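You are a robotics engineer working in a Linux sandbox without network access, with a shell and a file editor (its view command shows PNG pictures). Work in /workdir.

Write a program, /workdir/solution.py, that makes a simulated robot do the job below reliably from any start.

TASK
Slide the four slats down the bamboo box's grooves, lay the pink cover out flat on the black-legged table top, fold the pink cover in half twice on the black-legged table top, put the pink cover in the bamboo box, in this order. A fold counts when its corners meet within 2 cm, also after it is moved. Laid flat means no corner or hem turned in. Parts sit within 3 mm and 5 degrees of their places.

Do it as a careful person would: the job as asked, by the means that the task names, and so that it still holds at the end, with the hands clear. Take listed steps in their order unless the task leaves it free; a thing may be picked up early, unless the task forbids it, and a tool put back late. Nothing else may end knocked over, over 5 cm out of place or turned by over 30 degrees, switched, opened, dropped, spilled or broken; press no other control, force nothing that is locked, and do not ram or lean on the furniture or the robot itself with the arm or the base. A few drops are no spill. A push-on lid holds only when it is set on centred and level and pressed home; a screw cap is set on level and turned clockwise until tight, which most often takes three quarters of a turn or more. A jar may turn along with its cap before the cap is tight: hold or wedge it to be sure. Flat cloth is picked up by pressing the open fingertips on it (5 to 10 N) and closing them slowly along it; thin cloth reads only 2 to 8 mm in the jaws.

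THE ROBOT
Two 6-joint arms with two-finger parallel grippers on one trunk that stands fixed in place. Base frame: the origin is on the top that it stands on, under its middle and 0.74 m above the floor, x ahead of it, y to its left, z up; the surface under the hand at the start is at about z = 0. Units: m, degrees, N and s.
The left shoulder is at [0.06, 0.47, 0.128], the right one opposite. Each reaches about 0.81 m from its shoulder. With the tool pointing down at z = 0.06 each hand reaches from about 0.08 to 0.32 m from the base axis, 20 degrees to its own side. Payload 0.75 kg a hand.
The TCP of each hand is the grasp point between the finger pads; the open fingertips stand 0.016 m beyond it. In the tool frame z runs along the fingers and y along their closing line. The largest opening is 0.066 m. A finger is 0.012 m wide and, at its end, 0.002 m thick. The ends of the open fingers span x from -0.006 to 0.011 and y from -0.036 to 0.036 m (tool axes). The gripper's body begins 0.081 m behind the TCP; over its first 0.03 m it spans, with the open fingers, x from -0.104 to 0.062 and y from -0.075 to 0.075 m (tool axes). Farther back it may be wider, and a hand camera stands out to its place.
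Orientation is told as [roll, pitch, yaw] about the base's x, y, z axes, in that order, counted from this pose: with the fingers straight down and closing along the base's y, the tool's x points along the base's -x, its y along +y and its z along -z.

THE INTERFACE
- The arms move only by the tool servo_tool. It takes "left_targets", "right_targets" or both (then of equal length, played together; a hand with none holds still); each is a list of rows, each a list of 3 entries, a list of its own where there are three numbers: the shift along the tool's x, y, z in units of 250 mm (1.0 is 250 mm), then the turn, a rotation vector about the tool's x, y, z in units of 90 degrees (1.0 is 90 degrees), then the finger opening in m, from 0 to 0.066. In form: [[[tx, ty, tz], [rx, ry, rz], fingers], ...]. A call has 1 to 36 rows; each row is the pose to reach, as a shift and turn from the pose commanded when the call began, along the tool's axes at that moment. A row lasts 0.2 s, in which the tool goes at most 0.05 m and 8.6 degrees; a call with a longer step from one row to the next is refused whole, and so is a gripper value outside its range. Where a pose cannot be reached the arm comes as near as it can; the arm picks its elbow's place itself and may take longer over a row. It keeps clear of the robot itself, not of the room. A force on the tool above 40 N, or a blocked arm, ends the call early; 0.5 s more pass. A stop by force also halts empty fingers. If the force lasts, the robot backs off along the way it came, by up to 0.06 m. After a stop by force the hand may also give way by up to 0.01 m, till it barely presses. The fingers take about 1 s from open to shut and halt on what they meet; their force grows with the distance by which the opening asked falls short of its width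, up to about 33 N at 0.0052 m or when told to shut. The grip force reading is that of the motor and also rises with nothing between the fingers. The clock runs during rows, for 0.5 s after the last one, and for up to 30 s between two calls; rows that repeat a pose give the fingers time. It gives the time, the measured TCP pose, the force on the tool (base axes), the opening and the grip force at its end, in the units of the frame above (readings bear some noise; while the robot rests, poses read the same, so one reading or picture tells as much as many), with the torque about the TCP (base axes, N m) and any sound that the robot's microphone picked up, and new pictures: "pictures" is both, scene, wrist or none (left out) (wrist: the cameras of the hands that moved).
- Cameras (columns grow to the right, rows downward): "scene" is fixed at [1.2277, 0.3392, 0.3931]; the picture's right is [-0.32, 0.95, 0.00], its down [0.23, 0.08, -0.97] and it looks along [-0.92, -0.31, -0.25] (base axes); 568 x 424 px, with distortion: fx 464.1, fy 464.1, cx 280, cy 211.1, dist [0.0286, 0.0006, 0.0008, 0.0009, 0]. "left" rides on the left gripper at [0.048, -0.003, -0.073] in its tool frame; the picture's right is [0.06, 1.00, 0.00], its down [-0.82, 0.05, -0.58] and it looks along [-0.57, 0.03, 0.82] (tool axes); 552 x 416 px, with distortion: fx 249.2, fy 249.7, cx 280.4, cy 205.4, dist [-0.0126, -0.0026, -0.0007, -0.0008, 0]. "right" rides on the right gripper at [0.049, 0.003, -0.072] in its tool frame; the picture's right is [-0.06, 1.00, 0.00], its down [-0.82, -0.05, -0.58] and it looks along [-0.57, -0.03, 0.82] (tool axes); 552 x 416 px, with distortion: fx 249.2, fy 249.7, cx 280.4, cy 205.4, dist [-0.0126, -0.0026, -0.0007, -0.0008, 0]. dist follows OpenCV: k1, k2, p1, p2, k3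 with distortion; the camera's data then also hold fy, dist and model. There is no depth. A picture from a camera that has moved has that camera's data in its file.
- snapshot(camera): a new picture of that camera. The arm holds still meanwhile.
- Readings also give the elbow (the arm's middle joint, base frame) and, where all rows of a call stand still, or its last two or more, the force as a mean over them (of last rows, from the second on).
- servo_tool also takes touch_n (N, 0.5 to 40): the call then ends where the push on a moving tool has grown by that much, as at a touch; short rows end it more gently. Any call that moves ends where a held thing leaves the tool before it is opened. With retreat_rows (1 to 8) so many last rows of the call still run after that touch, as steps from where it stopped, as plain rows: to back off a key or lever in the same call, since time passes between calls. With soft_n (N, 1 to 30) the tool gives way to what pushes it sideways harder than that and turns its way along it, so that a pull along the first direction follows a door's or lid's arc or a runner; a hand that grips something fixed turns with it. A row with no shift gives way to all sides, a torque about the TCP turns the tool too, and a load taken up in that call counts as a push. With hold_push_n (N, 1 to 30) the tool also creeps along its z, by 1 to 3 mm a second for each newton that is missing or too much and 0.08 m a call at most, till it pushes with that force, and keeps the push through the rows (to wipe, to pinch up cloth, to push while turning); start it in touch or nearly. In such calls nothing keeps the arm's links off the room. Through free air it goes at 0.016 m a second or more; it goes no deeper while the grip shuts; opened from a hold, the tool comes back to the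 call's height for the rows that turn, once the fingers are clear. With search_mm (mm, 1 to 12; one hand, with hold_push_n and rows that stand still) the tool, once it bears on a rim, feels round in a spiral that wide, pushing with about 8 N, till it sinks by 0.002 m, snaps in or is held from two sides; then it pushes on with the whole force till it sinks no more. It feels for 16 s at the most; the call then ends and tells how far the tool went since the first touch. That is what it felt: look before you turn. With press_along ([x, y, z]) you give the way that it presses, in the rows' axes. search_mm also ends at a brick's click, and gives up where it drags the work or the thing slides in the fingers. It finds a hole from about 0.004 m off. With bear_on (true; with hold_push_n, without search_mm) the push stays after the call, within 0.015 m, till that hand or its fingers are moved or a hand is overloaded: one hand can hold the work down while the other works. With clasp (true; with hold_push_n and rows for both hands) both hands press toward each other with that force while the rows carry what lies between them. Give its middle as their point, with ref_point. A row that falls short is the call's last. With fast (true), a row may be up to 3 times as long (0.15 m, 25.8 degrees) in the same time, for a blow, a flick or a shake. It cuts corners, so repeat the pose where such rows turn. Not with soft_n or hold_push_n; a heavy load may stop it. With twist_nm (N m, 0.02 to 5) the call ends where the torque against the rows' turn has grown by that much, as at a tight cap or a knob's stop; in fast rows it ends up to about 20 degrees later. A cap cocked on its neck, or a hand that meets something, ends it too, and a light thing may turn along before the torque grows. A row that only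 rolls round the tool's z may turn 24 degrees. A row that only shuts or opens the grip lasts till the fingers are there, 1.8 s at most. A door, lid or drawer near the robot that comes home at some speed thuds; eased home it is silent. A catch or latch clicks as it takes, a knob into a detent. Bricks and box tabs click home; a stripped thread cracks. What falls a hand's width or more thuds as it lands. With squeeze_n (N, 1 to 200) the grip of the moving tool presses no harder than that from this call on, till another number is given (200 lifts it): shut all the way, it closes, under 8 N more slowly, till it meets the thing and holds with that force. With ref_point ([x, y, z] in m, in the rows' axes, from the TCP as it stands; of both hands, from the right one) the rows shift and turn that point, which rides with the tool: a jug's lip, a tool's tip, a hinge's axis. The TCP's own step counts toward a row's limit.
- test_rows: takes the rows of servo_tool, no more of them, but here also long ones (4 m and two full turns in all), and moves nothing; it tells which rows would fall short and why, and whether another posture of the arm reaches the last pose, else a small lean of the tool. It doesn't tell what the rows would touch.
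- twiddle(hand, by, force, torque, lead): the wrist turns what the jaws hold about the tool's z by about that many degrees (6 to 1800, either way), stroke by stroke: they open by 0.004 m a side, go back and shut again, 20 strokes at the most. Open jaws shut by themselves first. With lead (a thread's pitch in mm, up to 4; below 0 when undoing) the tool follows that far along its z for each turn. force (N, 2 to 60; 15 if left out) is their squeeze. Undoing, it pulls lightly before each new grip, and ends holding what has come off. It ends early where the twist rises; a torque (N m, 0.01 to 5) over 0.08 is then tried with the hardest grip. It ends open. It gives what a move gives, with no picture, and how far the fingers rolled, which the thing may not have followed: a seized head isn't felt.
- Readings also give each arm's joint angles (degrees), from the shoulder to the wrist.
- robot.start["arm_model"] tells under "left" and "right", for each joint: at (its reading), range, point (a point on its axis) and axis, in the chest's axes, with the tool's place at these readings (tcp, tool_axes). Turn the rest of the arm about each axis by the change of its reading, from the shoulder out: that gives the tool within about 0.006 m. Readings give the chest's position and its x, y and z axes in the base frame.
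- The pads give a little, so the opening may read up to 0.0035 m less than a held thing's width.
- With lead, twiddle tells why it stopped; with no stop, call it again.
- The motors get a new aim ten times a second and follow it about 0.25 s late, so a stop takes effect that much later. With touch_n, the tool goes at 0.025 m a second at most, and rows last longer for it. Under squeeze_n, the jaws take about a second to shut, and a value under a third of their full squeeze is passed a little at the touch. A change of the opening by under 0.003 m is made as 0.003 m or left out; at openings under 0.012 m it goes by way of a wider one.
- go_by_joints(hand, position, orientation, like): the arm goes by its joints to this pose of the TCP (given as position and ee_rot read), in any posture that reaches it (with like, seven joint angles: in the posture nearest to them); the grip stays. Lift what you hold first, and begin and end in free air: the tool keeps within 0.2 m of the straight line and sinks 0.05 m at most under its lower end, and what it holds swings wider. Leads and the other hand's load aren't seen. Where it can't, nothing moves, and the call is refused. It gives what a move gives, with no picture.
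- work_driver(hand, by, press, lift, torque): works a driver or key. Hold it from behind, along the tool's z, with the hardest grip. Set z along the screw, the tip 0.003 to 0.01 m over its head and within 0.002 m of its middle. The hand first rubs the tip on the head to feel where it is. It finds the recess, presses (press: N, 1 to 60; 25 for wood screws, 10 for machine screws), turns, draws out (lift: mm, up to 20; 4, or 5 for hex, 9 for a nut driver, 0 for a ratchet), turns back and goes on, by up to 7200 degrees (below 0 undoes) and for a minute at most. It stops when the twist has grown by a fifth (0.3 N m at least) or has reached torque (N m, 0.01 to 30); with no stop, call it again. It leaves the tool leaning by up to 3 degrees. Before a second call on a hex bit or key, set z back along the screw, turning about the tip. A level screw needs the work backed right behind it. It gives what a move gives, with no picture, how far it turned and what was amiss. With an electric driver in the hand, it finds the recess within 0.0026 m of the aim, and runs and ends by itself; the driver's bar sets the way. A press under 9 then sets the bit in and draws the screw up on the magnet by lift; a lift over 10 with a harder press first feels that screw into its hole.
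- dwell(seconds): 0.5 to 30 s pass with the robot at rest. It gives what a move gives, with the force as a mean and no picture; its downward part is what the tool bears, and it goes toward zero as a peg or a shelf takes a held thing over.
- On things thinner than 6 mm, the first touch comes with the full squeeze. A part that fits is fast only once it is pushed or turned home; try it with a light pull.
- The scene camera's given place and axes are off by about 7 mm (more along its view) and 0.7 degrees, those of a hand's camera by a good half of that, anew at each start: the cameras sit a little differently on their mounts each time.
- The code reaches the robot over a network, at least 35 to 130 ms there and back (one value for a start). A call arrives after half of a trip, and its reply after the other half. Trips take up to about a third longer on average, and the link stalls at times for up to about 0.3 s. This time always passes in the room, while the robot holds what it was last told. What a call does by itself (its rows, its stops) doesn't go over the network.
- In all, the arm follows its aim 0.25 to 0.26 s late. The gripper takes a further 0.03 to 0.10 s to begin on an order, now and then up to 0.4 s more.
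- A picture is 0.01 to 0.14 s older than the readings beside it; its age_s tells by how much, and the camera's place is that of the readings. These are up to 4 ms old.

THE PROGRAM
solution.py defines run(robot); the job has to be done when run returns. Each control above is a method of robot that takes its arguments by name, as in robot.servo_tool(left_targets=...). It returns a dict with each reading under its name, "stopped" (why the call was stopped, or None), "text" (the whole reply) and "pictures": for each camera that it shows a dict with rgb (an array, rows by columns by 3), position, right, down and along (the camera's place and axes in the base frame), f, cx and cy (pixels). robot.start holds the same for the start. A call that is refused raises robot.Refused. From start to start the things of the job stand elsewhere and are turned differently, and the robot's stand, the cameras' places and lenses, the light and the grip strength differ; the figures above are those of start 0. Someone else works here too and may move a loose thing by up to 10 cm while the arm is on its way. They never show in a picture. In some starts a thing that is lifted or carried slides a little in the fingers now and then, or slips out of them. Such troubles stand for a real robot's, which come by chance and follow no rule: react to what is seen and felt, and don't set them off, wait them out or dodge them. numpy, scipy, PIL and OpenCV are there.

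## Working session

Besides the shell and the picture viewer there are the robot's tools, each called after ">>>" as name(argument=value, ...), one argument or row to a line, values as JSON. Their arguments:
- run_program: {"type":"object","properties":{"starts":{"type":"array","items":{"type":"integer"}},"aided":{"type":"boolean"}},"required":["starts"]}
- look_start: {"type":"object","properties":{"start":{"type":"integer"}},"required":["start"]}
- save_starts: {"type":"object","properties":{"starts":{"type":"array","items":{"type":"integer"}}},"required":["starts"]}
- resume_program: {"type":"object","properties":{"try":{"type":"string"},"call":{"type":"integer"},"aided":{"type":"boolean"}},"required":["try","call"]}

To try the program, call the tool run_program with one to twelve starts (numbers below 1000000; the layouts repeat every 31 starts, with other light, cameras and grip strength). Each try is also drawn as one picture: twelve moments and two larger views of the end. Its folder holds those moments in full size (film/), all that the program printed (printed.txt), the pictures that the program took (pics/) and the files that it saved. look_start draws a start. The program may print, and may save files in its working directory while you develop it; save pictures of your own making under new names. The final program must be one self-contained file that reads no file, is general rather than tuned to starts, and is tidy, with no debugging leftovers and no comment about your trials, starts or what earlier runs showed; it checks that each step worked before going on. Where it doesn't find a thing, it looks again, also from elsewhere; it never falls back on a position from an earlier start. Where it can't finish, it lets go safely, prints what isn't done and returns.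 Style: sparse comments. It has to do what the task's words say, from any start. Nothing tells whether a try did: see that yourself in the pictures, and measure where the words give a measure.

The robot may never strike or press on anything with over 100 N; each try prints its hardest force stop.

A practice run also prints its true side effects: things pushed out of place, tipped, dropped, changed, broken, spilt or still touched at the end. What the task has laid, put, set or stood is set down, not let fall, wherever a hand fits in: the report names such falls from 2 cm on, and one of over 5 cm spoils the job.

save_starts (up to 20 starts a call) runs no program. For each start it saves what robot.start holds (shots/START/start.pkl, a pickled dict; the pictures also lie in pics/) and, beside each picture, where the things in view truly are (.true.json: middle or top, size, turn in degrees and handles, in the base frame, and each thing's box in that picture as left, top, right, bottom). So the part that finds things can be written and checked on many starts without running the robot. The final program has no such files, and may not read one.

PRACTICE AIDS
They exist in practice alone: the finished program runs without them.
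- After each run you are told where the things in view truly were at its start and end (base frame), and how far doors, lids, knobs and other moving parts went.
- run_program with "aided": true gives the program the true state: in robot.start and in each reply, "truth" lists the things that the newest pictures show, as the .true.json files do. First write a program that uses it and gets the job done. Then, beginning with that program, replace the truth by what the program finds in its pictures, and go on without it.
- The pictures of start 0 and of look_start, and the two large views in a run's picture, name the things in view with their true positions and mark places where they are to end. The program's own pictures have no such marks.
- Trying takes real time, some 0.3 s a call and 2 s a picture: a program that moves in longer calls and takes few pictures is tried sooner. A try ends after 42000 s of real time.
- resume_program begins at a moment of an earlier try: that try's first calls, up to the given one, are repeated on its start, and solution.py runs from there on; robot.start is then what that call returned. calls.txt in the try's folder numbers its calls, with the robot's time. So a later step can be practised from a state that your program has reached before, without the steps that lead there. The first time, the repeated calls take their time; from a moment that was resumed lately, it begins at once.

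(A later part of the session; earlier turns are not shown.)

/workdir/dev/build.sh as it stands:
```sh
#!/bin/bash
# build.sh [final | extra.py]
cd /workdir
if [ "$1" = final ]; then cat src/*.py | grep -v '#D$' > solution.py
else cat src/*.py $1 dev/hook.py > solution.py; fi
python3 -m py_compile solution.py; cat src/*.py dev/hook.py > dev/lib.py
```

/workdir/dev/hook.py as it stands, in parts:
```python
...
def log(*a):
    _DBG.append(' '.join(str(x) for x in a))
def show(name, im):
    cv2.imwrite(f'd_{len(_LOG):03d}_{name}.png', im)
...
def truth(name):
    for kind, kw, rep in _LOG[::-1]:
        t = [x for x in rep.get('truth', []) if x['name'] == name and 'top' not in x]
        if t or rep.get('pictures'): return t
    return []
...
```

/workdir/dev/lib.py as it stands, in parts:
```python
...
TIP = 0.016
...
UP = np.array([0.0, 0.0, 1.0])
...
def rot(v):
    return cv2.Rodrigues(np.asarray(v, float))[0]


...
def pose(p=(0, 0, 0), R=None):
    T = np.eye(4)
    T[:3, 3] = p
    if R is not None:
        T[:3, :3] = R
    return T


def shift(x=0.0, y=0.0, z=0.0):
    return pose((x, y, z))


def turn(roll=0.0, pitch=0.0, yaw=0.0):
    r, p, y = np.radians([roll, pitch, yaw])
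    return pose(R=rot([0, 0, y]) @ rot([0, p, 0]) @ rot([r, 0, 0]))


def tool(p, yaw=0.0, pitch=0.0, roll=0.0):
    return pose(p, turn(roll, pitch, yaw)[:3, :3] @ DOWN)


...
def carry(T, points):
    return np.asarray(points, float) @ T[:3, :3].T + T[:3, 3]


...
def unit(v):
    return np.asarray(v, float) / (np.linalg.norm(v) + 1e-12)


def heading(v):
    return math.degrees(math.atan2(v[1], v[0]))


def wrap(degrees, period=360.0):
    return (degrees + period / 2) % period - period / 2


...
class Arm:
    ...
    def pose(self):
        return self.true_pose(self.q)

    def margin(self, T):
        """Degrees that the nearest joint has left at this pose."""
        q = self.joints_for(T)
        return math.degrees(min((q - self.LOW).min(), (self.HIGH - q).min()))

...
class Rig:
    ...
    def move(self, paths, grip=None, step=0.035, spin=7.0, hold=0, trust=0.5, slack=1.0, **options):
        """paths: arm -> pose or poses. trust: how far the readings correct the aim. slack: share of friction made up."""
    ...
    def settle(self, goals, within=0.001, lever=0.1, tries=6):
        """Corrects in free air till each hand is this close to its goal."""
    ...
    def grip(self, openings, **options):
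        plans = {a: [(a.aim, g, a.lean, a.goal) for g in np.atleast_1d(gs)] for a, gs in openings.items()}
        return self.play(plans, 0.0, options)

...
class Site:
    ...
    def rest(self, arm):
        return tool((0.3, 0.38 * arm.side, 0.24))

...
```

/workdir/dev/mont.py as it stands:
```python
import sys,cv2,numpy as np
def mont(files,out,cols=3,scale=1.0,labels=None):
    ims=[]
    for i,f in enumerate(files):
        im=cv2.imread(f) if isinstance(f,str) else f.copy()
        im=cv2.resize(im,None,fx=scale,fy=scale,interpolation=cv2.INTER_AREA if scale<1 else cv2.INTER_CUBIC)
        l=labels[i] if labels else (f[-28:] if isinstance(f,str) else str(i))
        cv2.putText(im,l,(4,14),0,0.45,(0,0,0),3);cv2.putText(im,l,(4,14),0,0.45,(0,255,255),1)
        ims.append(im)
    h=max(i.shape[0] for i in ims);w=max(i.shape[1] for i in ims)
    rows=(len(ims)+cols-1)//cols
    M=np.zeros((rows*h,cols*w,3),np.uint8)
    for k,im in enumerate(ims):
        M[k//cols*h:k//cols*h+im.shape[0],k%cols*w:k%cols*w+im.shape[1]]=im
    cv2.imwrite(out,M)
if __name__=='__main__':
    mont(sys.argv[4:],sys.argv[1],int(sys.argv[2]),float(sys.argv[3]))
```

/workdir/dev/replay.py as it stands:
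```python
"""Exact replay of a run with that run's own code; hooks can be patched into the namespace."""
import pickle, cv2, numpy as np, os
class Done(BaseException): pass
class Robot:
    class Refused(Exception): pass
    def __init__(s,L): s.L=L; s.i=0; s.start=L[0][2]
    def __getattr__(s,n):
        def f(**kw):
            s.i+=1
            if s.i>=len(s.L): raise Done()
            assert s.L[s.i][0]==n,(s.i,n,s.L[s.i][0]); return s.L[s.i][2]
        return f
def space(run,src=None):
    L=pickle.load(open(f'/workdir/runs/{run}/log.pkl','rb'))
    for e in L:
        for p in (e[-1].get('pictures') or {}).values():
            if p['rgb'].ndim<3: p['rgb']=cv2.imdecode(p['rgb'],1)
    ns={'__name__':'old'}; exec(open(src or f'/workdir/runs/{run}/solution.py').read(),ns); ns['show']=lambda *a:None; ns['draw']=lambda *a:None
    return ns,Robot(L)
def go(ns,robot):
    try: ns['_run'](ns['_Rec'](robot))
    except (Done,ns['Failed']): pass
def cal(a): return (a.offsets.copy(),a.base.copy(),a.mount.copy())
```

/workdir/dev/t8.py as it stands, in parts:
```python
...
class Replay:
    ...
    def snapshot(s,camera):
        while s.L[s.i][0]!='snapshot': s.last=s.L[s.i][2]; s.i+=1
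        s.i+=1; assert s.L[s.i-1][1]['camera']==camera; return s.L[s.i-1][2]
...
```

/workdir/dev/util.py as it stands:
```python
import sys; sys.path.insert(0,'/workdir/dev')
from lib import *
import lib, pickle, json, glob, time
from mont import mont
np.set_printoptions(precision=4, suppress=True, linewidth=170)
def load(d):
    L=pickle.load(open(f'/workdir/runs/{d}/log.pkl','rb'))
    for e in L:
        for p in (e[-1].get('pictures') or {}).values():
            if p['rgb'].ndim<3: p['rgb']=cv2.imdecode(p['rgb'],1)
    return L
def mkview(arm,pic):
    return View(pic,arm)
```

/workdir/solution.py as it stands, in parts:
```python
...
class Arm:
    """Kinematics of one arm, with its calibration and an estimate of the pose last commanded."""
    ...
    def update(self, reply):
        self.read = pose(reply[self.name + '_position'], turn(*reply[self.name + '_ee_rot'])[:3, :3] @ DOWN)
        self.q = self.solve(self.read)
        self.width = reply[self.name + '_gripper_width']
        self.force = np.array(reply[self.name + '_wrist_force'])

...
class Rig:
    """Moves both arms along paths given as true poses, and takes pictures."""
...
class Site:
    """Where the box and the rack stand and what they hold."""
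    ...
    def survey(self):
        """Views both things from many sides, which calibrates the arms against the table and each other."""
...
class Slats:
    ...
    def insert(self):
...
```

```bash
cd /workdir && P=runs/005_start31/pics; python3 dev/mont.py /tmp/a.png 3 1.0 $P/000_left.png $P/000_right.png $P/001_left.png $P/001_right.png $P/009_scene.png $P/010_scene.png $P/011_scene.png $P/010_right.png $P/011_left.png; grep -A1 -i 'cloth\|^lift' runs/005_start31/printed.txt | grep -i 'cloth\|^lift' | tail -12; python3 - <<'E'
import json
d=json.load(open('/workdir/shots/0/pics/000_scene.true.json'))
for t in (d if isinstance(d,list) else d['things']):
    if 'pink' in t['name']: print(t)
E
```

```text
   cloth [[0.281, 0.054, 0.04], [0.318, -0.106, 0.003], [0.369, -0.194, 0.003], [0.449, 0.079, 0.01]] 0.32 0.07
   cloth [[0.281, 0.055, 0.039], [0.318, -0.106, 0.003], [0.37, -0.194, 0.003], [0.47, 0.072, 0.011]] 0.33 0.071
   cloth [[0.281, 0.055, 0.039], [0.318, -0.106, 0.003], [0.364, -0.177, 0.001], [0.47, 0.072, 0.011]] 0.33 0.071
lift left t 20.7 err [ -2.1   3.  -28.2] [2.0501 1.3588 0.1789] F [-0.5, 0.0, -0.9] w 0.0
lift right t 20.7 err [ -2.   -3.2 -17.8] [-1.7142  0.9752 -0.1851] F [-0.3, 0.2, -2.6] w 0.0038
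   cloth [[0.281, 0.055, 0.039], [0.318, -0.106, 0.003], [0.358, -0.183, 0.086], [0.476, 0.073, 0.01]] 0.33 0.092
lift2 left t 22.7 err [  4.   2. -14.] [0.8194 0.2203 0.0969] F [0.5, 0.1, -0.8] w 0.0
lift2 right t 22.7 err [ -3.4   2.1 -19.6] [-1.5271  0.853  -0.2882] F [-1.2, -0.1, -3.2] w 0.0038
   cloth [[0.284, 0.084, 0.003], [0.318, -0.107, 0.004], [0.376, -0.201, 0.214], [0.52, -0.007, 0.003]] 0.32 0.22
lift3 left t 24.7 err [  4.6  -4.1 -20.9] [2.1162 1.1968 0.1778] F [3.9, -5.6, 4.4] w 0.0
lift3 right t 24.7 err [ -0.3   2.4 -14.8] [-1.3057  0.8613 -0.1915] F [3.9, 3.0, 4.2] w 0.0035
   cloth [[0.296, -0.003, 0.004], [0.426, -0.26, 0.037], [0.387, -0.206, 0.345], [0.466, -0.251, 0.043]] 0.22 0.364
{'name': 'pink cover', 'centre': [0.355, -0.059, 0.021], 'corners': [[0.449, 0.079, 0.01], [0.281, 0.054, 0.04], [0.308, -0.164, 0.013], [0.492, -0.112, 0.022]], 'top_z': 0.07, 'own_corners': [[0.281, 0.054, 0.04], [0.318, -0.106, 0.003], [0.369, -0.193, 0.003], [0.449, 0.079, 0.01]], 'lies_open': 0.32, 'box': [178, 249, 296, 309]}
```

View /tmp/a.png

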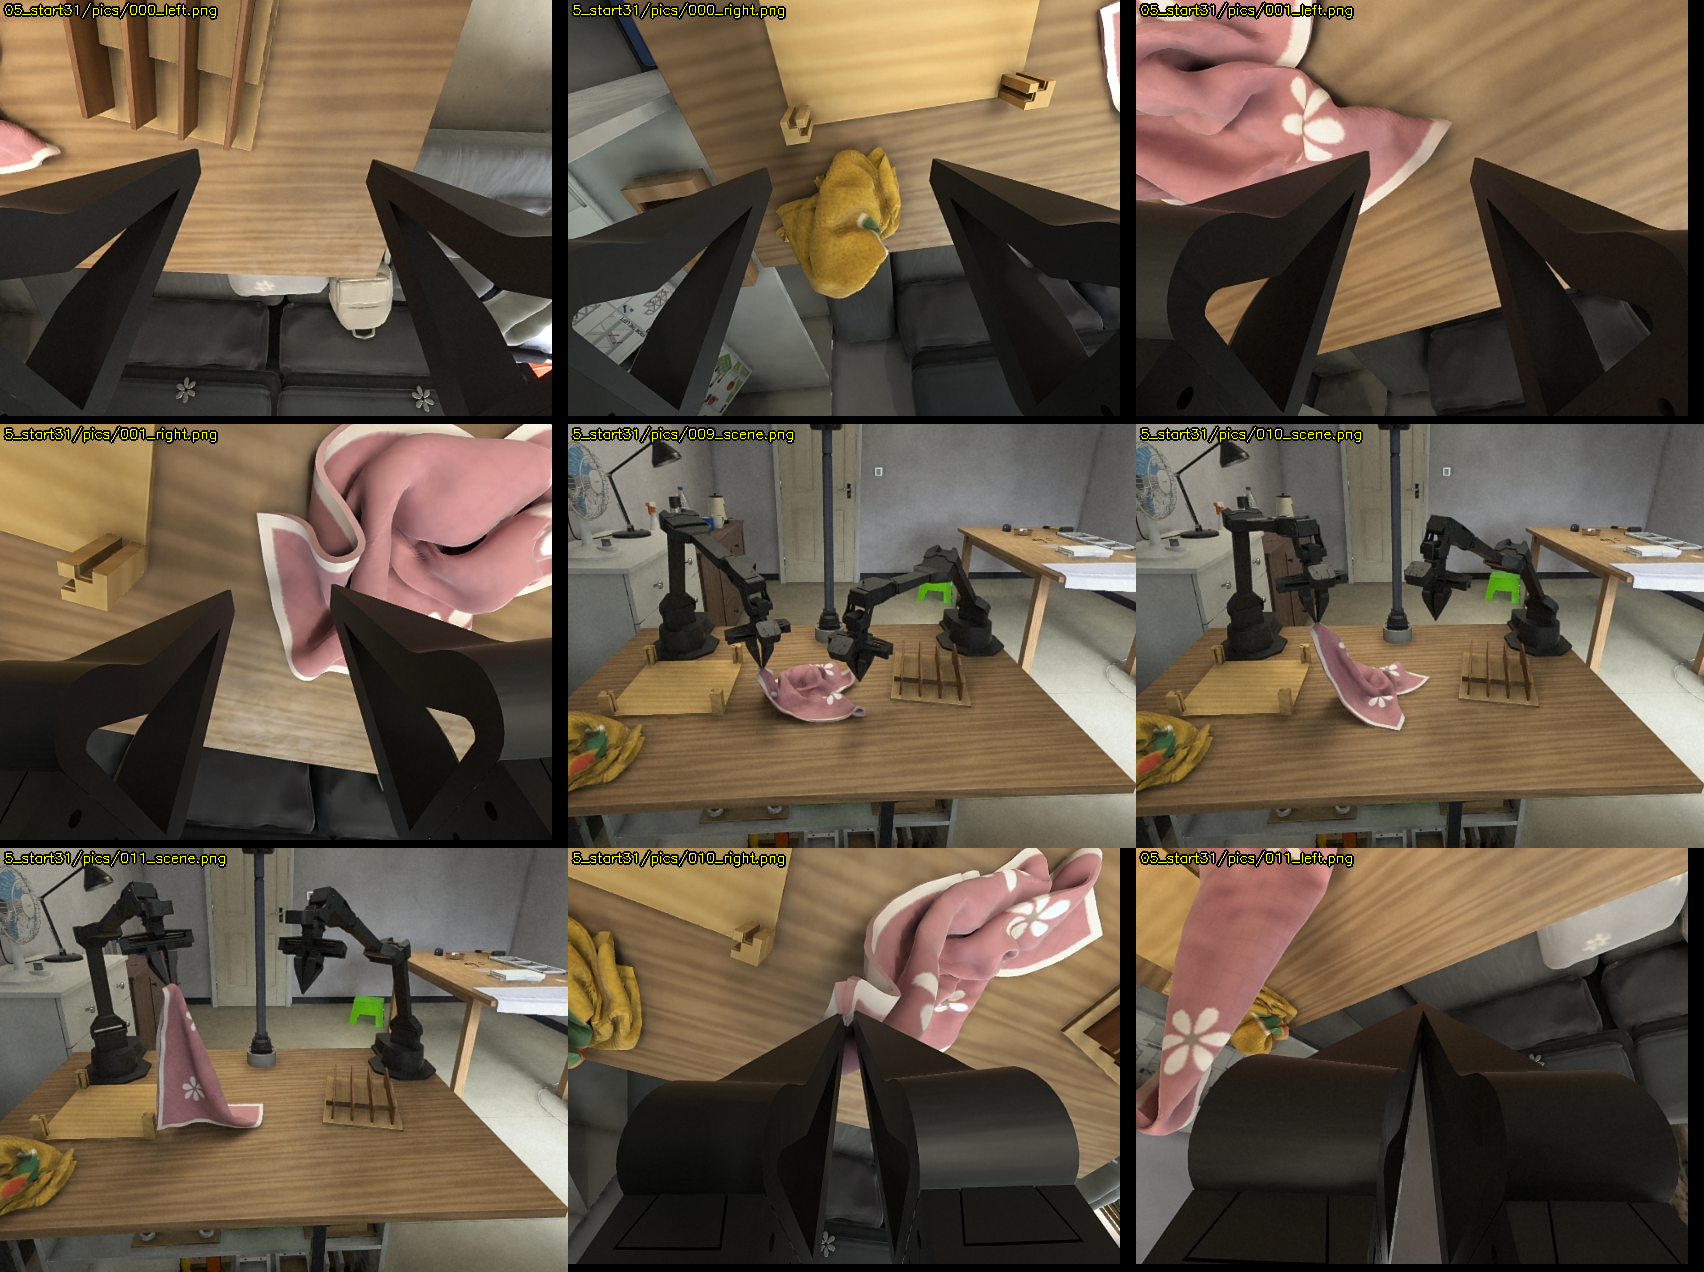

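```bash
cd /workdir && tail -3 runs/014_start2/calls.txt; head -3 runs/014_start2/calls.txt; python3 - <<'E'
import pickle
L=pickle.load(open('/workdir/runs/014_start2/log.pkl','rb')); print(len(L), L[-1][0], L[-2][0], list(L[-2][2].keys()))
E
cat >> dev/hook.py <<'E'
_MARKS = {}
_BASE = globals().get('_BASE', 0)
def mark(name, rig, site, **extra):
    arms = {a.name: dict(a.__dict__) for a in rig.arms}
    _MARKS[name] = dict(call=_BASE + len(_LOG) - 1, arms=arms, places=dict(site.places), walls=list(site.walls), slots=list(site.slots),
                        nearest={n: a.name for n, a in site.nearest.items()}, extra=extra)
    log('MARK', name, _MARKS[name]['call'])
    _pk.dump(_MARKS, open('marks.pkl', 'wb'))
def restore(robot, st):
    rig = Rig.__new__(Rig); rig.robot = robot; rig.stopped = None
    for n, d in st['arms'].items():
        a = Arm.__new__(Arm); a.__dict__.update(d); setattr(rig, n, a)
    rig.arms = [rig.left, rig.right]
    site = Site(rig); site.places = dict(st['places']); site.walls = list(st['walls']); site.slots = list(st['slots'])
    site.nearest = {n: getattr(rig, a) for n, a in st['nearest'].items()}
    return rig, site
def cloth_truth(tag=''):
    t = truth('pink cover')
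    if t:
        log('TRUE', tag, (np.array(t[0]['own_corners']) * 1e3).round().astype(int).tolist(), t[0]['lies_open'], t[0]['top_z'], {k: v for k, v in t[0].items() if k not in ('name', 'centre', 'corners', 'own_corners', 'lies_open', 'top_z', 'box')})
        return np.array(t[0]['own_corners'])
def film(rig, tag, cams=('scene',)):
    for c in cams[::-1]:
        p = rig.robot.snapshot(camera=c)['pictures'][c]
        show(tag + '_' + c, np.asarray(p['rgb'])[..., 2::-1])
    return cloth_truth(tag)
E
cat > dev/state.py <<'E'
"""state.py RUN...: makes marks.pkl for an old slat run by exact replay."""
import sys; sys.path.insert(0,'/workdir/dev')
from replay import *
for run in sys.argv[1:]:
    ns,robot=space(run)
    rec=ns['_Rec'](robot); rig=ns['Rig'](rec); site=ns['Site'](rig); site.survey(); ns['Slats'](rig,site).run()
    st=dict(call=len(robot.L)-1,arms={a.name:dict(a.__dict__) for a in rig.arms},places=site.places,walls=site.walls,slots=site.slots,nearest={n:a.name for n,a in site.nearest.items()},extra={})
    pickle.dump({'slats':st},open(f'/workdir/runs/{run}/marks.pkl','wb')); print(run,st['call'],robot.i)
E
cat > dev/resume.py <<'E'
"""resume.py RUN MARK exp.py : builds solution.py that restores the mark and calls go(rig, site, extra) of exp.py"""
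import sys,pickle,base64,subprocess
run,m,exp=sys.argv[1:4]
st=pickle.load(open(f'/workdir/runs/{run}/marks.pkl','rb'))[m]
open('/tmp/extra.py','w').write(open(exp).read()+f'''
import pickle as _p, base64 as _b
_ST = _p.loads(_b.b64decode({base64.b64encode(pickle.dumps(st))!r}))
_BASE = {st['call']}
def run(robot):
    rig, site = restore(robot, _ST)
    go(rig, site, _ST['extra'])
''')
subprocess.run(['/workdir/dev/build.sh','/tmp/extra.py']); print('try',run,'call',st['call'])
E
(python3 dev/state.py 014_start2 014_start4 014_start6 014_start8 > /tmp/s1.txt 2>&1 &) ; python3 dev/state.py 014_start10 014_start11 014_start12; sleep 45; cat /tmp/s1.txt
```

```text
238 439.6 s servo_tool
239 440.7 s servo_tool
240 440.8 s snapshot
1 2.2 s servo_tool
2 2.2 s snapshot
3 7.1 s snapshot
241 snapshot servo_tool ['stopped', 'text', 'time', 'left_position', 'left_ee_rot', 'left_wrist_force', 'left_torque', 'left_gripper_width', 'left_grip_force', 'left_joint angles', 'left_elbow', 'right_position', 'right_ee_rot', 'right_wrist_force', 'right_torque', 'right_gripper_width', 'right_grip_force', 'right_joint angles', 'right_elbow', "right joints allow a turn about the tool's z of", 'chest position', 'chest axes', 'truth', 'pictures']
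014_start10 261 261
014_start11 230 230
014_start12 291 291
```

```bash
cd /workdir && cat /tmp/s1.txt; mkdir -p exp && cat > exp/c0.py <<'E'
def upright(arm, p, yaw, need=8):
    """The pose at p, fingers closing across yaw, leaning out from the shoulder no more than reach needs."""
    out = unit((np.asarray(p) - arm.shoulder) * [1, 1, 0])
    for lean in range(0, 61, 3):
        T = pose(p, rot(np.cross(out, UP) * math.radians(lean)) @ tool(p, yaw)[:3, :3])
        if arm.margin(T) > need:
            break
    return T

def pinch(rig, spots, width=0.04, push=6, drift=0.0):
    """spots: arm -> (point, yaw)"""
    goals = {a: tool((p[0], p[1], TIP + 0.012), yaw) for a, (p, yaw) in spots.items()}
    rig.move({a: [shift(z=0.07) @ T, T] for a, T in goals.items()}, grip=width)
    rig.settle(goals, 0.002)
    rig.move({a: shift(z=-0.012) @ T for a, T in goals.items()}, step=0.004)
    rig.grip({a: [width] * 4 + list(np.linspace(width, 0, 11)[1:]) for a in goals}, hold_push_n=push)
    return goals

def overview(rig, tag):
    rig.move({a: tool((0.33, 0.25 * a.side - 0.05, 0.25), -90 * a.side, -20) for a in rig.arms}, grip=0.066, hold=2)
    return film(rig, tag, ('scene', 'left', 'right'))
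E
cat exp/c0.py > exp/c1.py; cat >> exp/c1.py <<'E'
def go(rig, site, extra):
    L, R = rig.left, rig.right
    rig.move({a: site.rest(a) for a in rig.arms})
    c = overview(rig, 'heap')
    ul = unit([-0.45, -0.9, 0]); ur = unit([0.75, 0.66, 0])
    g = pinch(rig, {L: (c[3] + 0.026 * ul, wrap(heading(ul) + 90, 180)), R: (c[2] + 0.026 * ur, wrap(heading(ur) + 90, 180))})
    film(rig, 'pinched', ('scene', 'left', 'right'))
    rig.move({a: shift(z=0.08) @ T for a, T in g.items()}, step=0.02)
    film(rig, 'lifted', ('scene', 'left', 'right'))
    mark('held', rig, site)
    def both(x, z, half=0.135, y=-0.06):
        return {a: upright(a, (x, y + half * a.side, z), -45 * a.side) for a in rig.arms}
    rig.move(both(0.33, 0.25), step=0.025)
    film(rig, 'mid')
    rig.move(both(0.2, 0.37), step=0.025, hold=3)
    film(rig, 'hang')
    path = [both(x, z) for x, z in ((0.2, 0.33), (0.3, 0.21), (0.4, 0.11), (0.47, 0.05), (0.49, 0.03))]
    rig.move({a: [p[a] for p in path[:3]] for a in rig.arms}, step=0.025)
    film(rig, 'laying')
    rig.move({a: [p[a] for p in path[3:]] for a in rig.arms}, step=0.025, hold=1)
    film(rig, 'laid')
    rig.grip({a: 0.04 for a in rig.arms})
    rig.move({a: shift(z=0.08) @ a.goal for a in rig.arms})
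    overview(rig, 'flat')
    mark('flat', rig, site)
E
python3 dev/resume.py 014_start2 slats exp/c1.py
```

```text
try 014_start2 call 240
```

>>> resume_program(
  try="014_start2",
  call=240,
  aided=true,
)

```text
start 2: the program ran to its end; ended at 490 s after 35 calls; force stops 0; side effects: none; picture: runs/015_start2/film.png
truly, at the start (base frame, m): side slat middle [0.296, 0.347, 0.034], turned 19.0 degrees; side slat middle [0.313, 0.3, 0.034], turned 19.0 degrees; side slat middle [0.329, 0.252, 0.034], turned 19.0 degrees; side slat middle [0.345, 0.205, 0.034], turned 19.0 degrees; pink cover middle [0.355, -0.059, 0.021], its own corners [[0.281, 0.054, 0.04], [0.318, -0.106, 0.003], [0.369, -0.193, 0.003], [0.449, 0.079, 0.01]], 32% lying open; black-legged table top top [0.29, -0.05, 0.0], turned -90.0 degrees; bamboo box top [0.305, -0.4, 0.009], turned 0.0 degrees; slat insert middle [0.321, 0.276, 0.012], turned -71.0 degrees; bamboo box middle [0.305, -0.4, 0.031], turned -90.0 degrees; yellow t-shirt middle [0.594, -0.5, 0.035], its own corners (two of the hem, then the upper outer ends) [[0.513, -0.495, 0.002], [0.589, -0.477, 0.001], [0.61, -0.598, 0.001], [0.533, -0.427, 0.003]], the middle of its top edge [0.686, -0.552, 0.002], 17% lying open
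truly, at the end (base frame, m): side slat middle [0.321, -0.279, 0.035], turned 178.0 degrees; side slat middle [0.441, -0.41, 0.035], turned -92.0 degrees; side slat middle [0.191, -0.398, 0.035], turned -92.0 degrees; side slat middle [0.31, -0.529, 0.035], turned 178.0 degrees; pink cover middle [0.333, -0.077, 0.007], its own corners [[0.265, 0.09, 0.003], [0.161, -0.261, 0.003], [0.51, -0.237, 0.003], [0.518, 0.079, 0.007]], 78% lying open; black-legged table top top [0.29, -0.05, 0.0], turned -90.0 degrees; bamboo box top [0.316, -0.404, 0.009], turned -2.0 degrees; slat insert middle [0.32, 0.278, 0.012], turned -70.0 degrees; bamboo box middle [0.316, -0.404, 0.031], turned -92.0 degrees; yellow t-shirt middle [0.594, -0.5, 0.035], its own corners (two of the hem, then the upper outer ends) [[0.513, -0.495, 0.002], [0.589, -0.477, 0.001], [0.61, -0.598, 0.001], [0.533, -0.427, 0.003]], the middle of its top edge [0.686, -0.552, 0.002], 17% lying open
```

```bash
cd /workdir && cat > dev/v.sh <<'E'
#!/bin/bash
# v.sh RUN COLS SCALE pattern...
cd /workdir; r=$1; c=$2; s=$3; shift 3
f=$(for p in "$@"; do ls runs/$r/d_*$p*.png; done | sort -u)
python3 dev/mont.py /tmp/a.png $c $s $f
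E
chmod +x dev/v.sh; cat /tmp/s1.txt; grep -v snap runs/015_start2/dbg.txt | cut -c1-260; dev/v.sh 015_start2 4 0.8 ''
```

```text
014_start2 240 240
014_start4 241 241
014_start6 274 274
014_start8 215 215
  move 444.6 16 None ('l', [298.6, 380.7, 237.3], [-1.4, 0.7, -2.7], [0.5, 0.1, -0.2], 0.0659, [3.9, -0.5, 1.5]) ('r', [300.5, -381.3, 239.9], [0.5, -1.3, -0.1], [0.3, 0.4, -0.1], 0.03, [-0.5, 0.6, -3.1])
  move 448.3 16 None ('l', [330.0, 198.2, 249.6], [-0.0, -1.8, -0.4], [-0.3, 0.1, -0.1], 0.0659, [-4.4, 2.2, -3.3]) ('r', [330.8, -300.2, 249.7], [0.8, -0.2, -0.3], [-0.0, 0.0, 0.1], 0.0659, [-2.3, -1.5, 0.0])
TRUE heap [[281, 54, 40], [318, -106, 3], [369, -193, 3], [449, 79, 10]] 0.32 0.07 {}
  move 453.7 23 None ('l', [438.2, 58.0, 30.3], [0.8, 2.2, 2.3], [0.1, -0.1, -0.2], 0.04, [1.9, -1.6, 1.3]) ('r', [385.2, -177.1, 29.7], [-3.3, -1.3, 1.7], [0.3, -0.0, -0.2], 0.04, [1.1, 1.1, 1.0])
  move 454.6 2 None ('l', [437.1, 56.1, 25.1], [-0.3, 0.4, -2.9], [-0.1, 0.3, -0.2], 0.04, [-6.0, 6.7, 0.4]) ('r', [388.6, -176.7, 26.6], [0.1, -0.9, -1.4], [0.0, -0.0, 0.0], 0.04, [-3.0, -2.2, 0.5])
  move 455.6 2 None ('l', [436.3, 55.5, 26.0], [-1.0, -0.2, -2.0], [-0.2, 0.3, 0.5], 0.04, [2.5, -1.5, 0.3])
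  move 456.5 2 None ('l', [436.7, 55.4, 26.0], [-0.7, -0.3, -2.0], [-0.0, 0.3, -0.2], 0.04, [3.8, -5.3, 0.7])
  move 457.5 2 None ('l', [437.8, 56.5, 26.0], [0.4, 0.8, -2.0], [0.2, 0.3, 0.2], 0.04, [0.8, -0.8, -1.9])
  move 458.4 2 None ('l', [437.8, 56.2, 25.5], [0.4, 0.5, -2.5], [0.1, 0.1, -0.3], 0.04, [6.4, -7.8, -0.1])
  move 459.4 2 None ('l', [437.4, 56.4, 27.7], [-0.0, 0.7, -0.3], [-0.0, 0.3, -0.0], 0.04, [-0.5, 2.1, -2.5])
  move 460.6 3 None ('l', [437.9, 54.7, 21.3], [0.6, -1.0, 5.3], [-0.2, -0.6, 0.3], 0.0396, [0.4, 0.7, 8.0]) ('r', [389.2, -175.8, 20.1], [0.7, 0.1, 4.1], [-0.3, 0.0, 0.0], 0.0396, [-0.7, -1.7, 14.9])
  move 469.9 14 stopped in row 11 (left hand): the held thing left the tool; the commanded pose is now the measured one ('l', [435.6, 53.6, 21.4], [0.0, 0.0, 0.0], [0.0, 0.0, 0.0], 0.0118, [-1.1, 2.1, 6.0]) ('r', [388.1, -175.2, 20.5], [0.0, 0.0, 0.0], [0.0, 0
  STOP ['stopped in row 11 (left hand): the held thing left the tool; the commanded pose is now the measured one']
TRUE pinched [[280, 55, 39], [318, -106, 3], [379, -182, 1], [447, 49, 20]] 0.31 0.07 {}
  move 471.6 5 None ('l', [437.2, 56.0, 99.6], [-0.2, 0.2, -8.4], [-0.0, 0.6, 0.1], 0.0052, [-4.5, 4.5, -1.2]) ('r', [387.3, -176.8, 104.9], [-1.3, -1.0, -3.1], [0.4, 0.2, -0.4], 0.0033, [-0.7, -0.1, -2.0])
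TRUE lifted [[276, 61, 33], [318, -106, 3], [381, -180, 86], [447, 49, 97]] 0.28 0.12 {}
MARK held 261
  move 475.1 14 None ('l', [330.0, 76.1, 248.0], [0.0, 1.1, -2.0], [-0.2, 0.5, -0.7], 0.0052, [0.0, 0.7, -2.3]) ('r', [330.5, -195.4, 248.3], [0.5, -0.4, -1.7], [0.2, -0.2, 0.6], 0.0033, [0.8, 0.6, -2.4])
TRUE mid [[273, 81, 4], [304, -138, 3], [326, -199, 226], [338, 66, 246]] 0.21 0.262 {}
  move 477.9 11 None ('l', [200.6, 77.1, 372.5], [0.6, 2.1, 2.5], [0.1, -0.2, 0.0], 0.0052, [0.5, -2.3, 0.0]) ('r', [199.7, -195.5, 371.0], [-0.3, -0.5, 1.0], [0.0, 0.0, 0.3], 0.0033, [1.4, 0.6, -1.4])
TRUE hang [[258, 87, 41], [146, -248, 54], [196, -195, 349], [209, 67, 373]] 0.16 0.385 {}
  move 481.7 15 None ('l', [399.0, 72.7, 111.5], [-1.0, -2.3, 1.5], [-0.1, -0.0, 0.2], 0.0052, [-3.8, 4.0, -1.2]) ('r', [400.3, -194.2, 108.9], [0.3, 0.8, -1.1], [0.2, -0.2, 0.0], 0.0033, [-3.7, -1.3, -1.3])
TRUE laying [[250, 84, 3], [157, -267, 3], [397, -198, 87], [407, 61, 109]] 0.61 0.125 {}
  move 483.8 7 None ('l', [489.5, 71.6, 31.6], [-0.5, -3.4, 1.6], [0.2, -0.2, -0.1], 0.0052, [-8.7, 7.8, -0.4]) ('r', [488.1, -193.3, 29.8], [-1.9, 1.7, -0.2], [-0.3, 0.0, 0.2], 0.0033, [-4.2, -2.4, -0.2])
TRUE laid [[265, 90, 3], [161, -261, 3], [484, -198, 8], [498, 60, 29]] 0.74 0.045 {}
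  move 485.6 1 None ('l', [490.6, 72.4, 31.3], [0.6, -2.6, 1.3], [0.3, -0.2, 0.4], 0.04, [-6.6, 5.9, -0.6]) ('r', [489.4, -193.7, 30.1], [-0.6, 1.3, 0.1], [-0.2, -0.1, 0.4], 0.0403, [1.6, 0.5, -0.1])
  move 487.0 3 None ('l', [485.2, 80.4, 99.2], [-4.8, 5.4, -10.8], [-0.2, 1.0, 0.1], 0.04, [-2.1, 1.7, -0.3]) ('r', [491.6, -193.5, 109.8], [1.6, 1.5, -0.2], [0.1, 0.2, -0.3], 0.0403, [-0.9, -0.4, -2.0])
  move 489.6 10 None ('l', [330.8, 201.3, 251.3], [0.8, 1.3, 1.3], [-0.2, -0.1, 0.2], 0.0659, [3.0, -2.9, 2.4]) ('r', [326.9, -300.9, 248.0], [-3.1, -0.9, -2.0], [-0.3, 0.3, -0.0], 0.0659, [3.8, 2.0, 2.0])
TRUE flat [[265, 90, 3], [161, -261, 3], [510, -237, 3], [518, 79, 7]] 0.78 0.034 {}
MARK flat 275
real time 133 cpu 1
```

View /tmp/a.png

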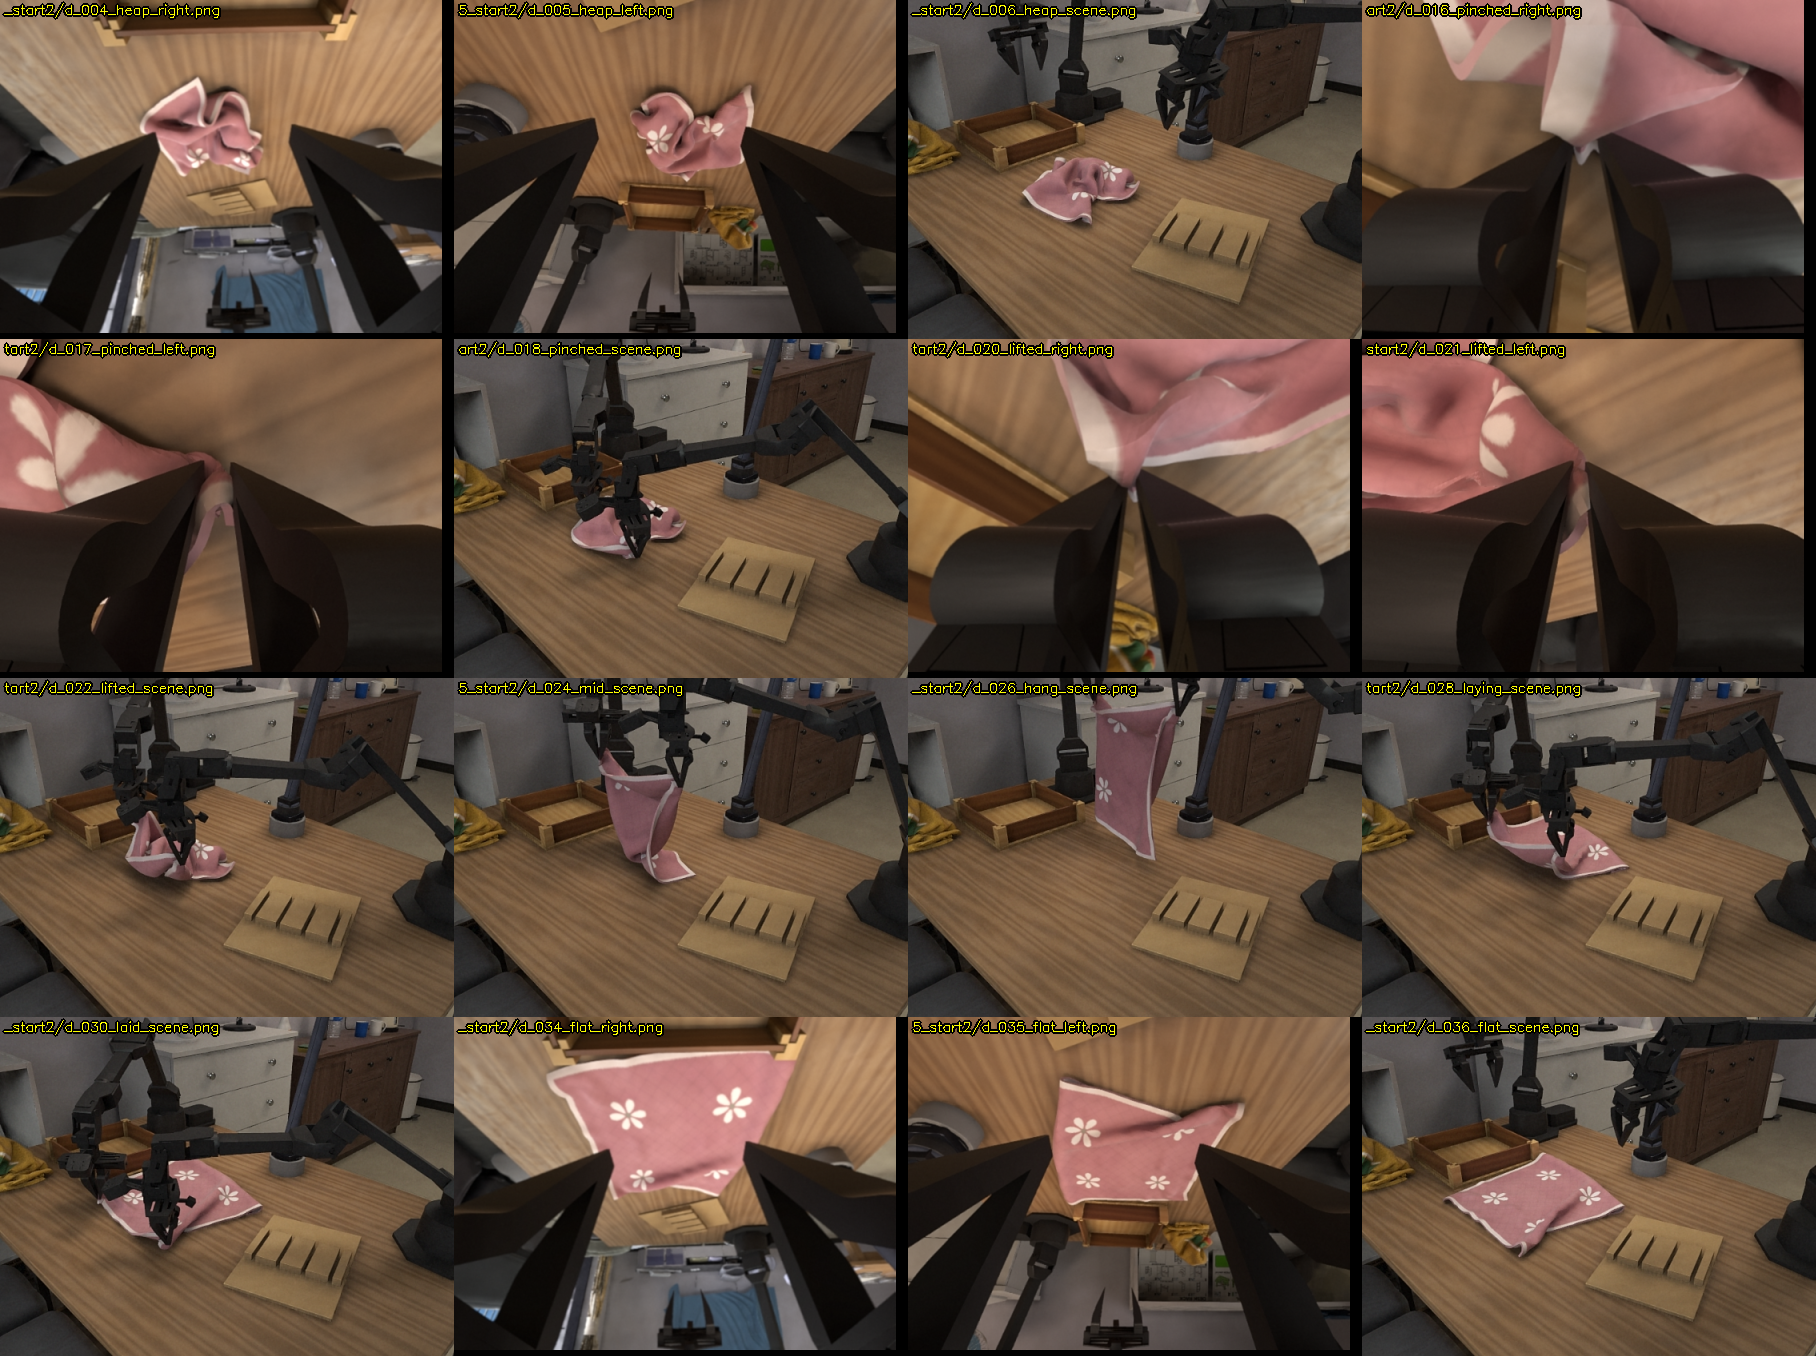

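```bash
cd /workdir && cat > dev/t24.py <<'E'
from util import *
out=[]
for s in range(31):
    r=None
    for c in ('scene','left'):
        d=json.load(open(f'/workdir/shots/{s}/pics/000_{c}.true.json'))
        for t in (d if isinstance(d,list) else d['things']):
            if t['name']=='slat insert': r=t
    T=shift(*r['centre'][:2])@turn(yaw=r['yaw']+90)
    C=carry(T,[(a*.135,b*.1,0) for a in(-1,1) for b in (-1,1)])
    k=C[:,1].argmin()
    out.append((round(C[k,1],3),round(C[k,0],3),s,r['yaw']+90))
for o in sorted(out): print([float(x) for x in o],end=' ')
E
python3 dev/t24.py; python3 dev/mont.py /tmp/a.png 2 1.6 runs/015_start2/d_026*.png runs/015_start2/d_024*.png runs/015_start2/d_034*.png runs/015_start2/d_021*.png
```

```text
[0.12, 0.376, 15.0, -29.0] [0.125, 0.216, 9.0, 24.0] [0.131, 0.186, 14.0, 15.0] [0.131, 0.24, 30.0, 20.0] [0.137, 0.226, 2.0, 19.0] [0.138, 0.25, 25.0, 15.0] [0.139, 0.214, 10.0, 11.0] [0.145, 0.244, 12.0, 8.0] [0.147, 0.198, 22.0, 8.0] [0.147, 0.399, 0.0, -12.0] [0.148, 0.204, 24.0, 6.0] [0.15, 0.224, 8.0, 14.0] [0.151, 0.175, 18.0, 4.0] [0.153, 0.206, 23.0, 9.0] [0.158, 0.209, 26.0, 11.0] [0.158, 0.405, 19.0, -8.0] [0.159, 0.43, 11.0, -3.0] [0.159, 0.466, 5.0, -9.0] [0.16, 0.483, 4.0, -6.0] [0.161, 0.19, 6.0, 3.0] [0.163, 0.172, 21.0, 9.0] [0.163, 0.413, 27.0, -7.0] [0.163, 0.502, 17.0, -5.0] [0.164, 0.446, 3.0, -3.0] [0.17, 0.509, 1.0, -4.0] [0.171, 0.144, 16.0, 3.0] [0.171, 0.186, 20.0, 5.0] [0.172, 0.444, 7.0, -5.0] [0.174, 0.231, 29.0, 3.0] [0.176, 0.5, 13.0, -1.0] [0.18, 0.191, 28.0, 1.0] 
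```

View /tmp/a.png

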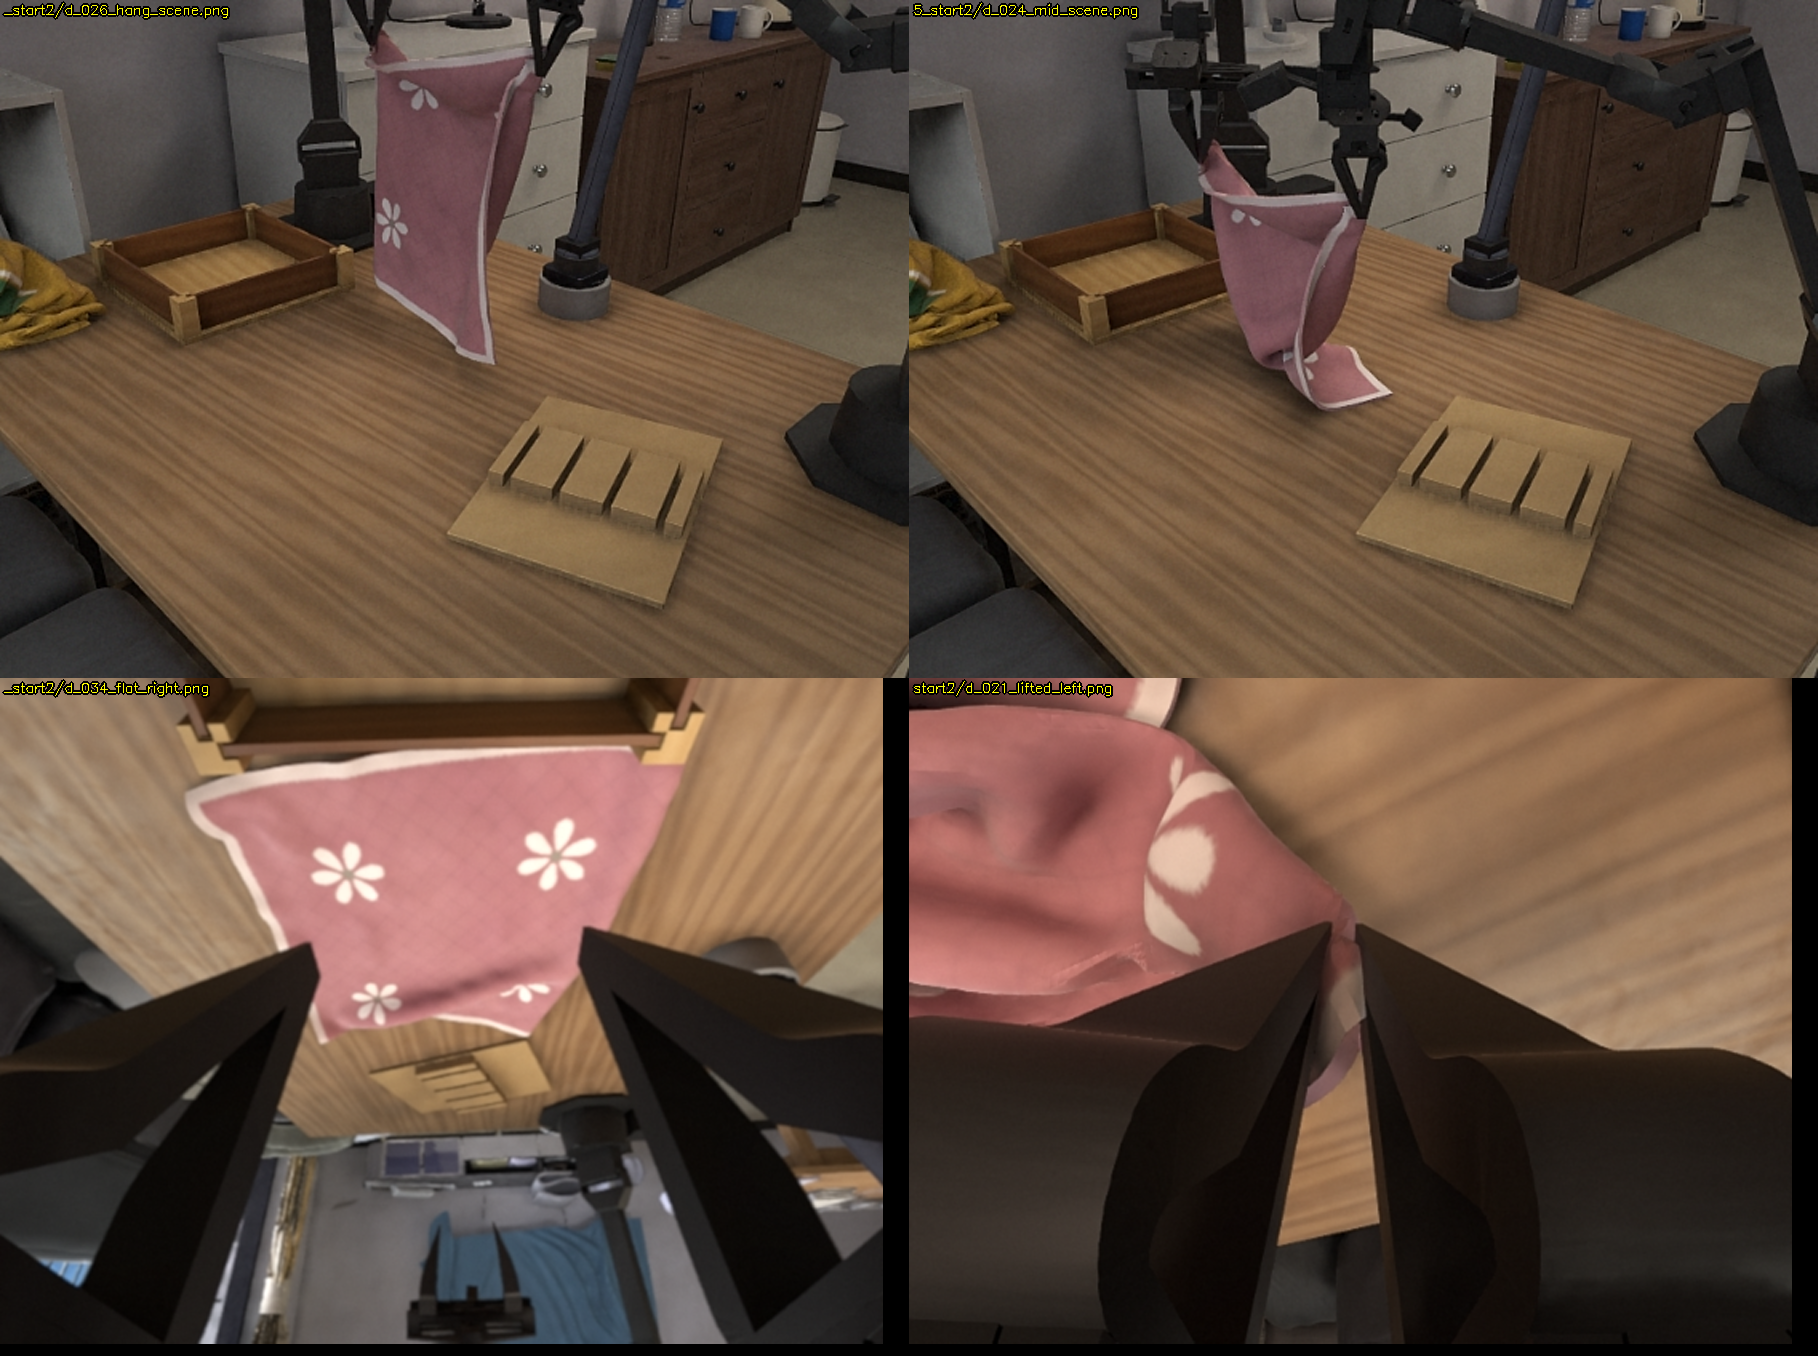

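```bash
cd /workdir && cat exp/c0.py > exp/c2.py; cat >> exp/c2.py <<'E'
def go(rig, site, extra):
    def both(x, z, half=0.165, y=-0.063):
        return {a: upright(a, (x, y + half * a.side, z), -25 * a.side) for a in rig.arms}
    rig.move(both(0.33, 0.25, 0.15), step=0.025)
    rig.move(both(0.2, 0.39, 0.15), step=0.025, hold=3)
    for half in (0.155, 0.16, 0.165, 0.17, 0.175):
        rig.move(both(0.2, 0.39, half), hold=3)
        film(rig, 'hang')
    rig.move(both(0.14, 0.39), hold=3)
    path = [both(x, z) for x, z in ((0.14, 0.35), (0.25, 0.23), (0.36, 0.12), (0.44, 0.055), (0.48, 0.025))]
    rig.move({a: [p[a] for p in path[:2]] for a in rig.arms}, step=0.025)
    film(rig, 'laying')
    rig.move({a: [p[a] for p in path[2:]] for a in rig.arms}, step=0.025, hold=1)
    film(rig, 'laid')
    rig.grip({a: 0.04 for a in rig.arms})
    rig.move({a: shift(z=0.08) @ a.goal for a in rig.arms})
    rig.move({a: tool((0.31, 0.17 * a.side - 0.06, 0.33), -90 * a.side, -10 - 12 * (a.side > 0)) for a in rig.arms}, grip=0.066, hold=2)
    film(rig, 'flat', ('scene', 'left', 'right'))
    mark('flat', rig, site)
E
python3 dev/resume.py 015_start2 held exp/c2.py
```

```text
try 015_start2 call 261
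```

>>> resume_program(
  try="015_start2",
  call=261,
  aided=true,
)

```text
start 2: the program ran to its end; ended at 498 s after 23 calls; force stops 0; side effects: none; picture: runs/016_start2/film.png
truly, at the start (base frame, m): side slat middle [0.296, 0.347, 0.034], turned 19.0 degrees; side slat middle [0.313, 0.3, 0.034], turned 19.0 degrees; side slat middle [0.329, 0.252, 0.034], turned 19.0 degrees; side slat middle [0.345, 0.205, 0.034], turned 19.0 degrees; pink cover middle [0.355, -0.059, 0.021], its own corners [[0.281, 0.054, 0.04], [0.318, -0.106, 0.003], [0.369, -0.193, 0.003], [0.449, 0.079, 0.01]], 32% lying open; black-legged table top top [0.29, -0.05, 0.0], turned -90.0 degrees; bamboo box top [0.305, -0.4, 0.009], turned 0.0 degrees; slat insert middle [0.321, 0.276, 0.012], turned -71.0 degrees; bamboo box middle [0.305, -0.4, 0.031], turned -90.0 degrees; yellow t-shirt middle [0.594, -0.5, 0.035], its own corners (two of the hem, then the upper outer ends) [[0.513, -0.495, 0.002], [0.589, -0.477, 0.001], [0.61, -0.598, 0.001], [0.533, -0.427, 0.003]], the middle of its top edge [0.686, -0.552, 0.002], 17% lying open
truly, at the end (base frame, m): side slat middle [0.321, -0.279, 0.035], turned 178.0 degrees; side slat middle [0.441, -0.41, 0.035], turned -92.0 degrees; side slat middle [0.191, -0.398, 0.035], turned -92.0 degrees; side slat middle [0.31, -0.529, 0.035], turned 178.0 degrees; pink cover middle [0.323, -0.076, 0.005], its own corners [[0.201, 0.129, 0.004], [0.121, -0.236, 0.003], [0.487, -0.271, 0.003], [0.516, 0.075, 0.003]], 86% lying open; black-legged table top top [0.29, -0.05, 0.0], turned -90.0 degrees; bamboo box top [0.316, -0.404, 0.009], turned -2.0 degrees; slat insert middle [0.32, 0.278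, 0.012], turned -70.0 degrees; bamboo box middle [0.316, -0.404, 0.031], turned -92.0 degrees
```

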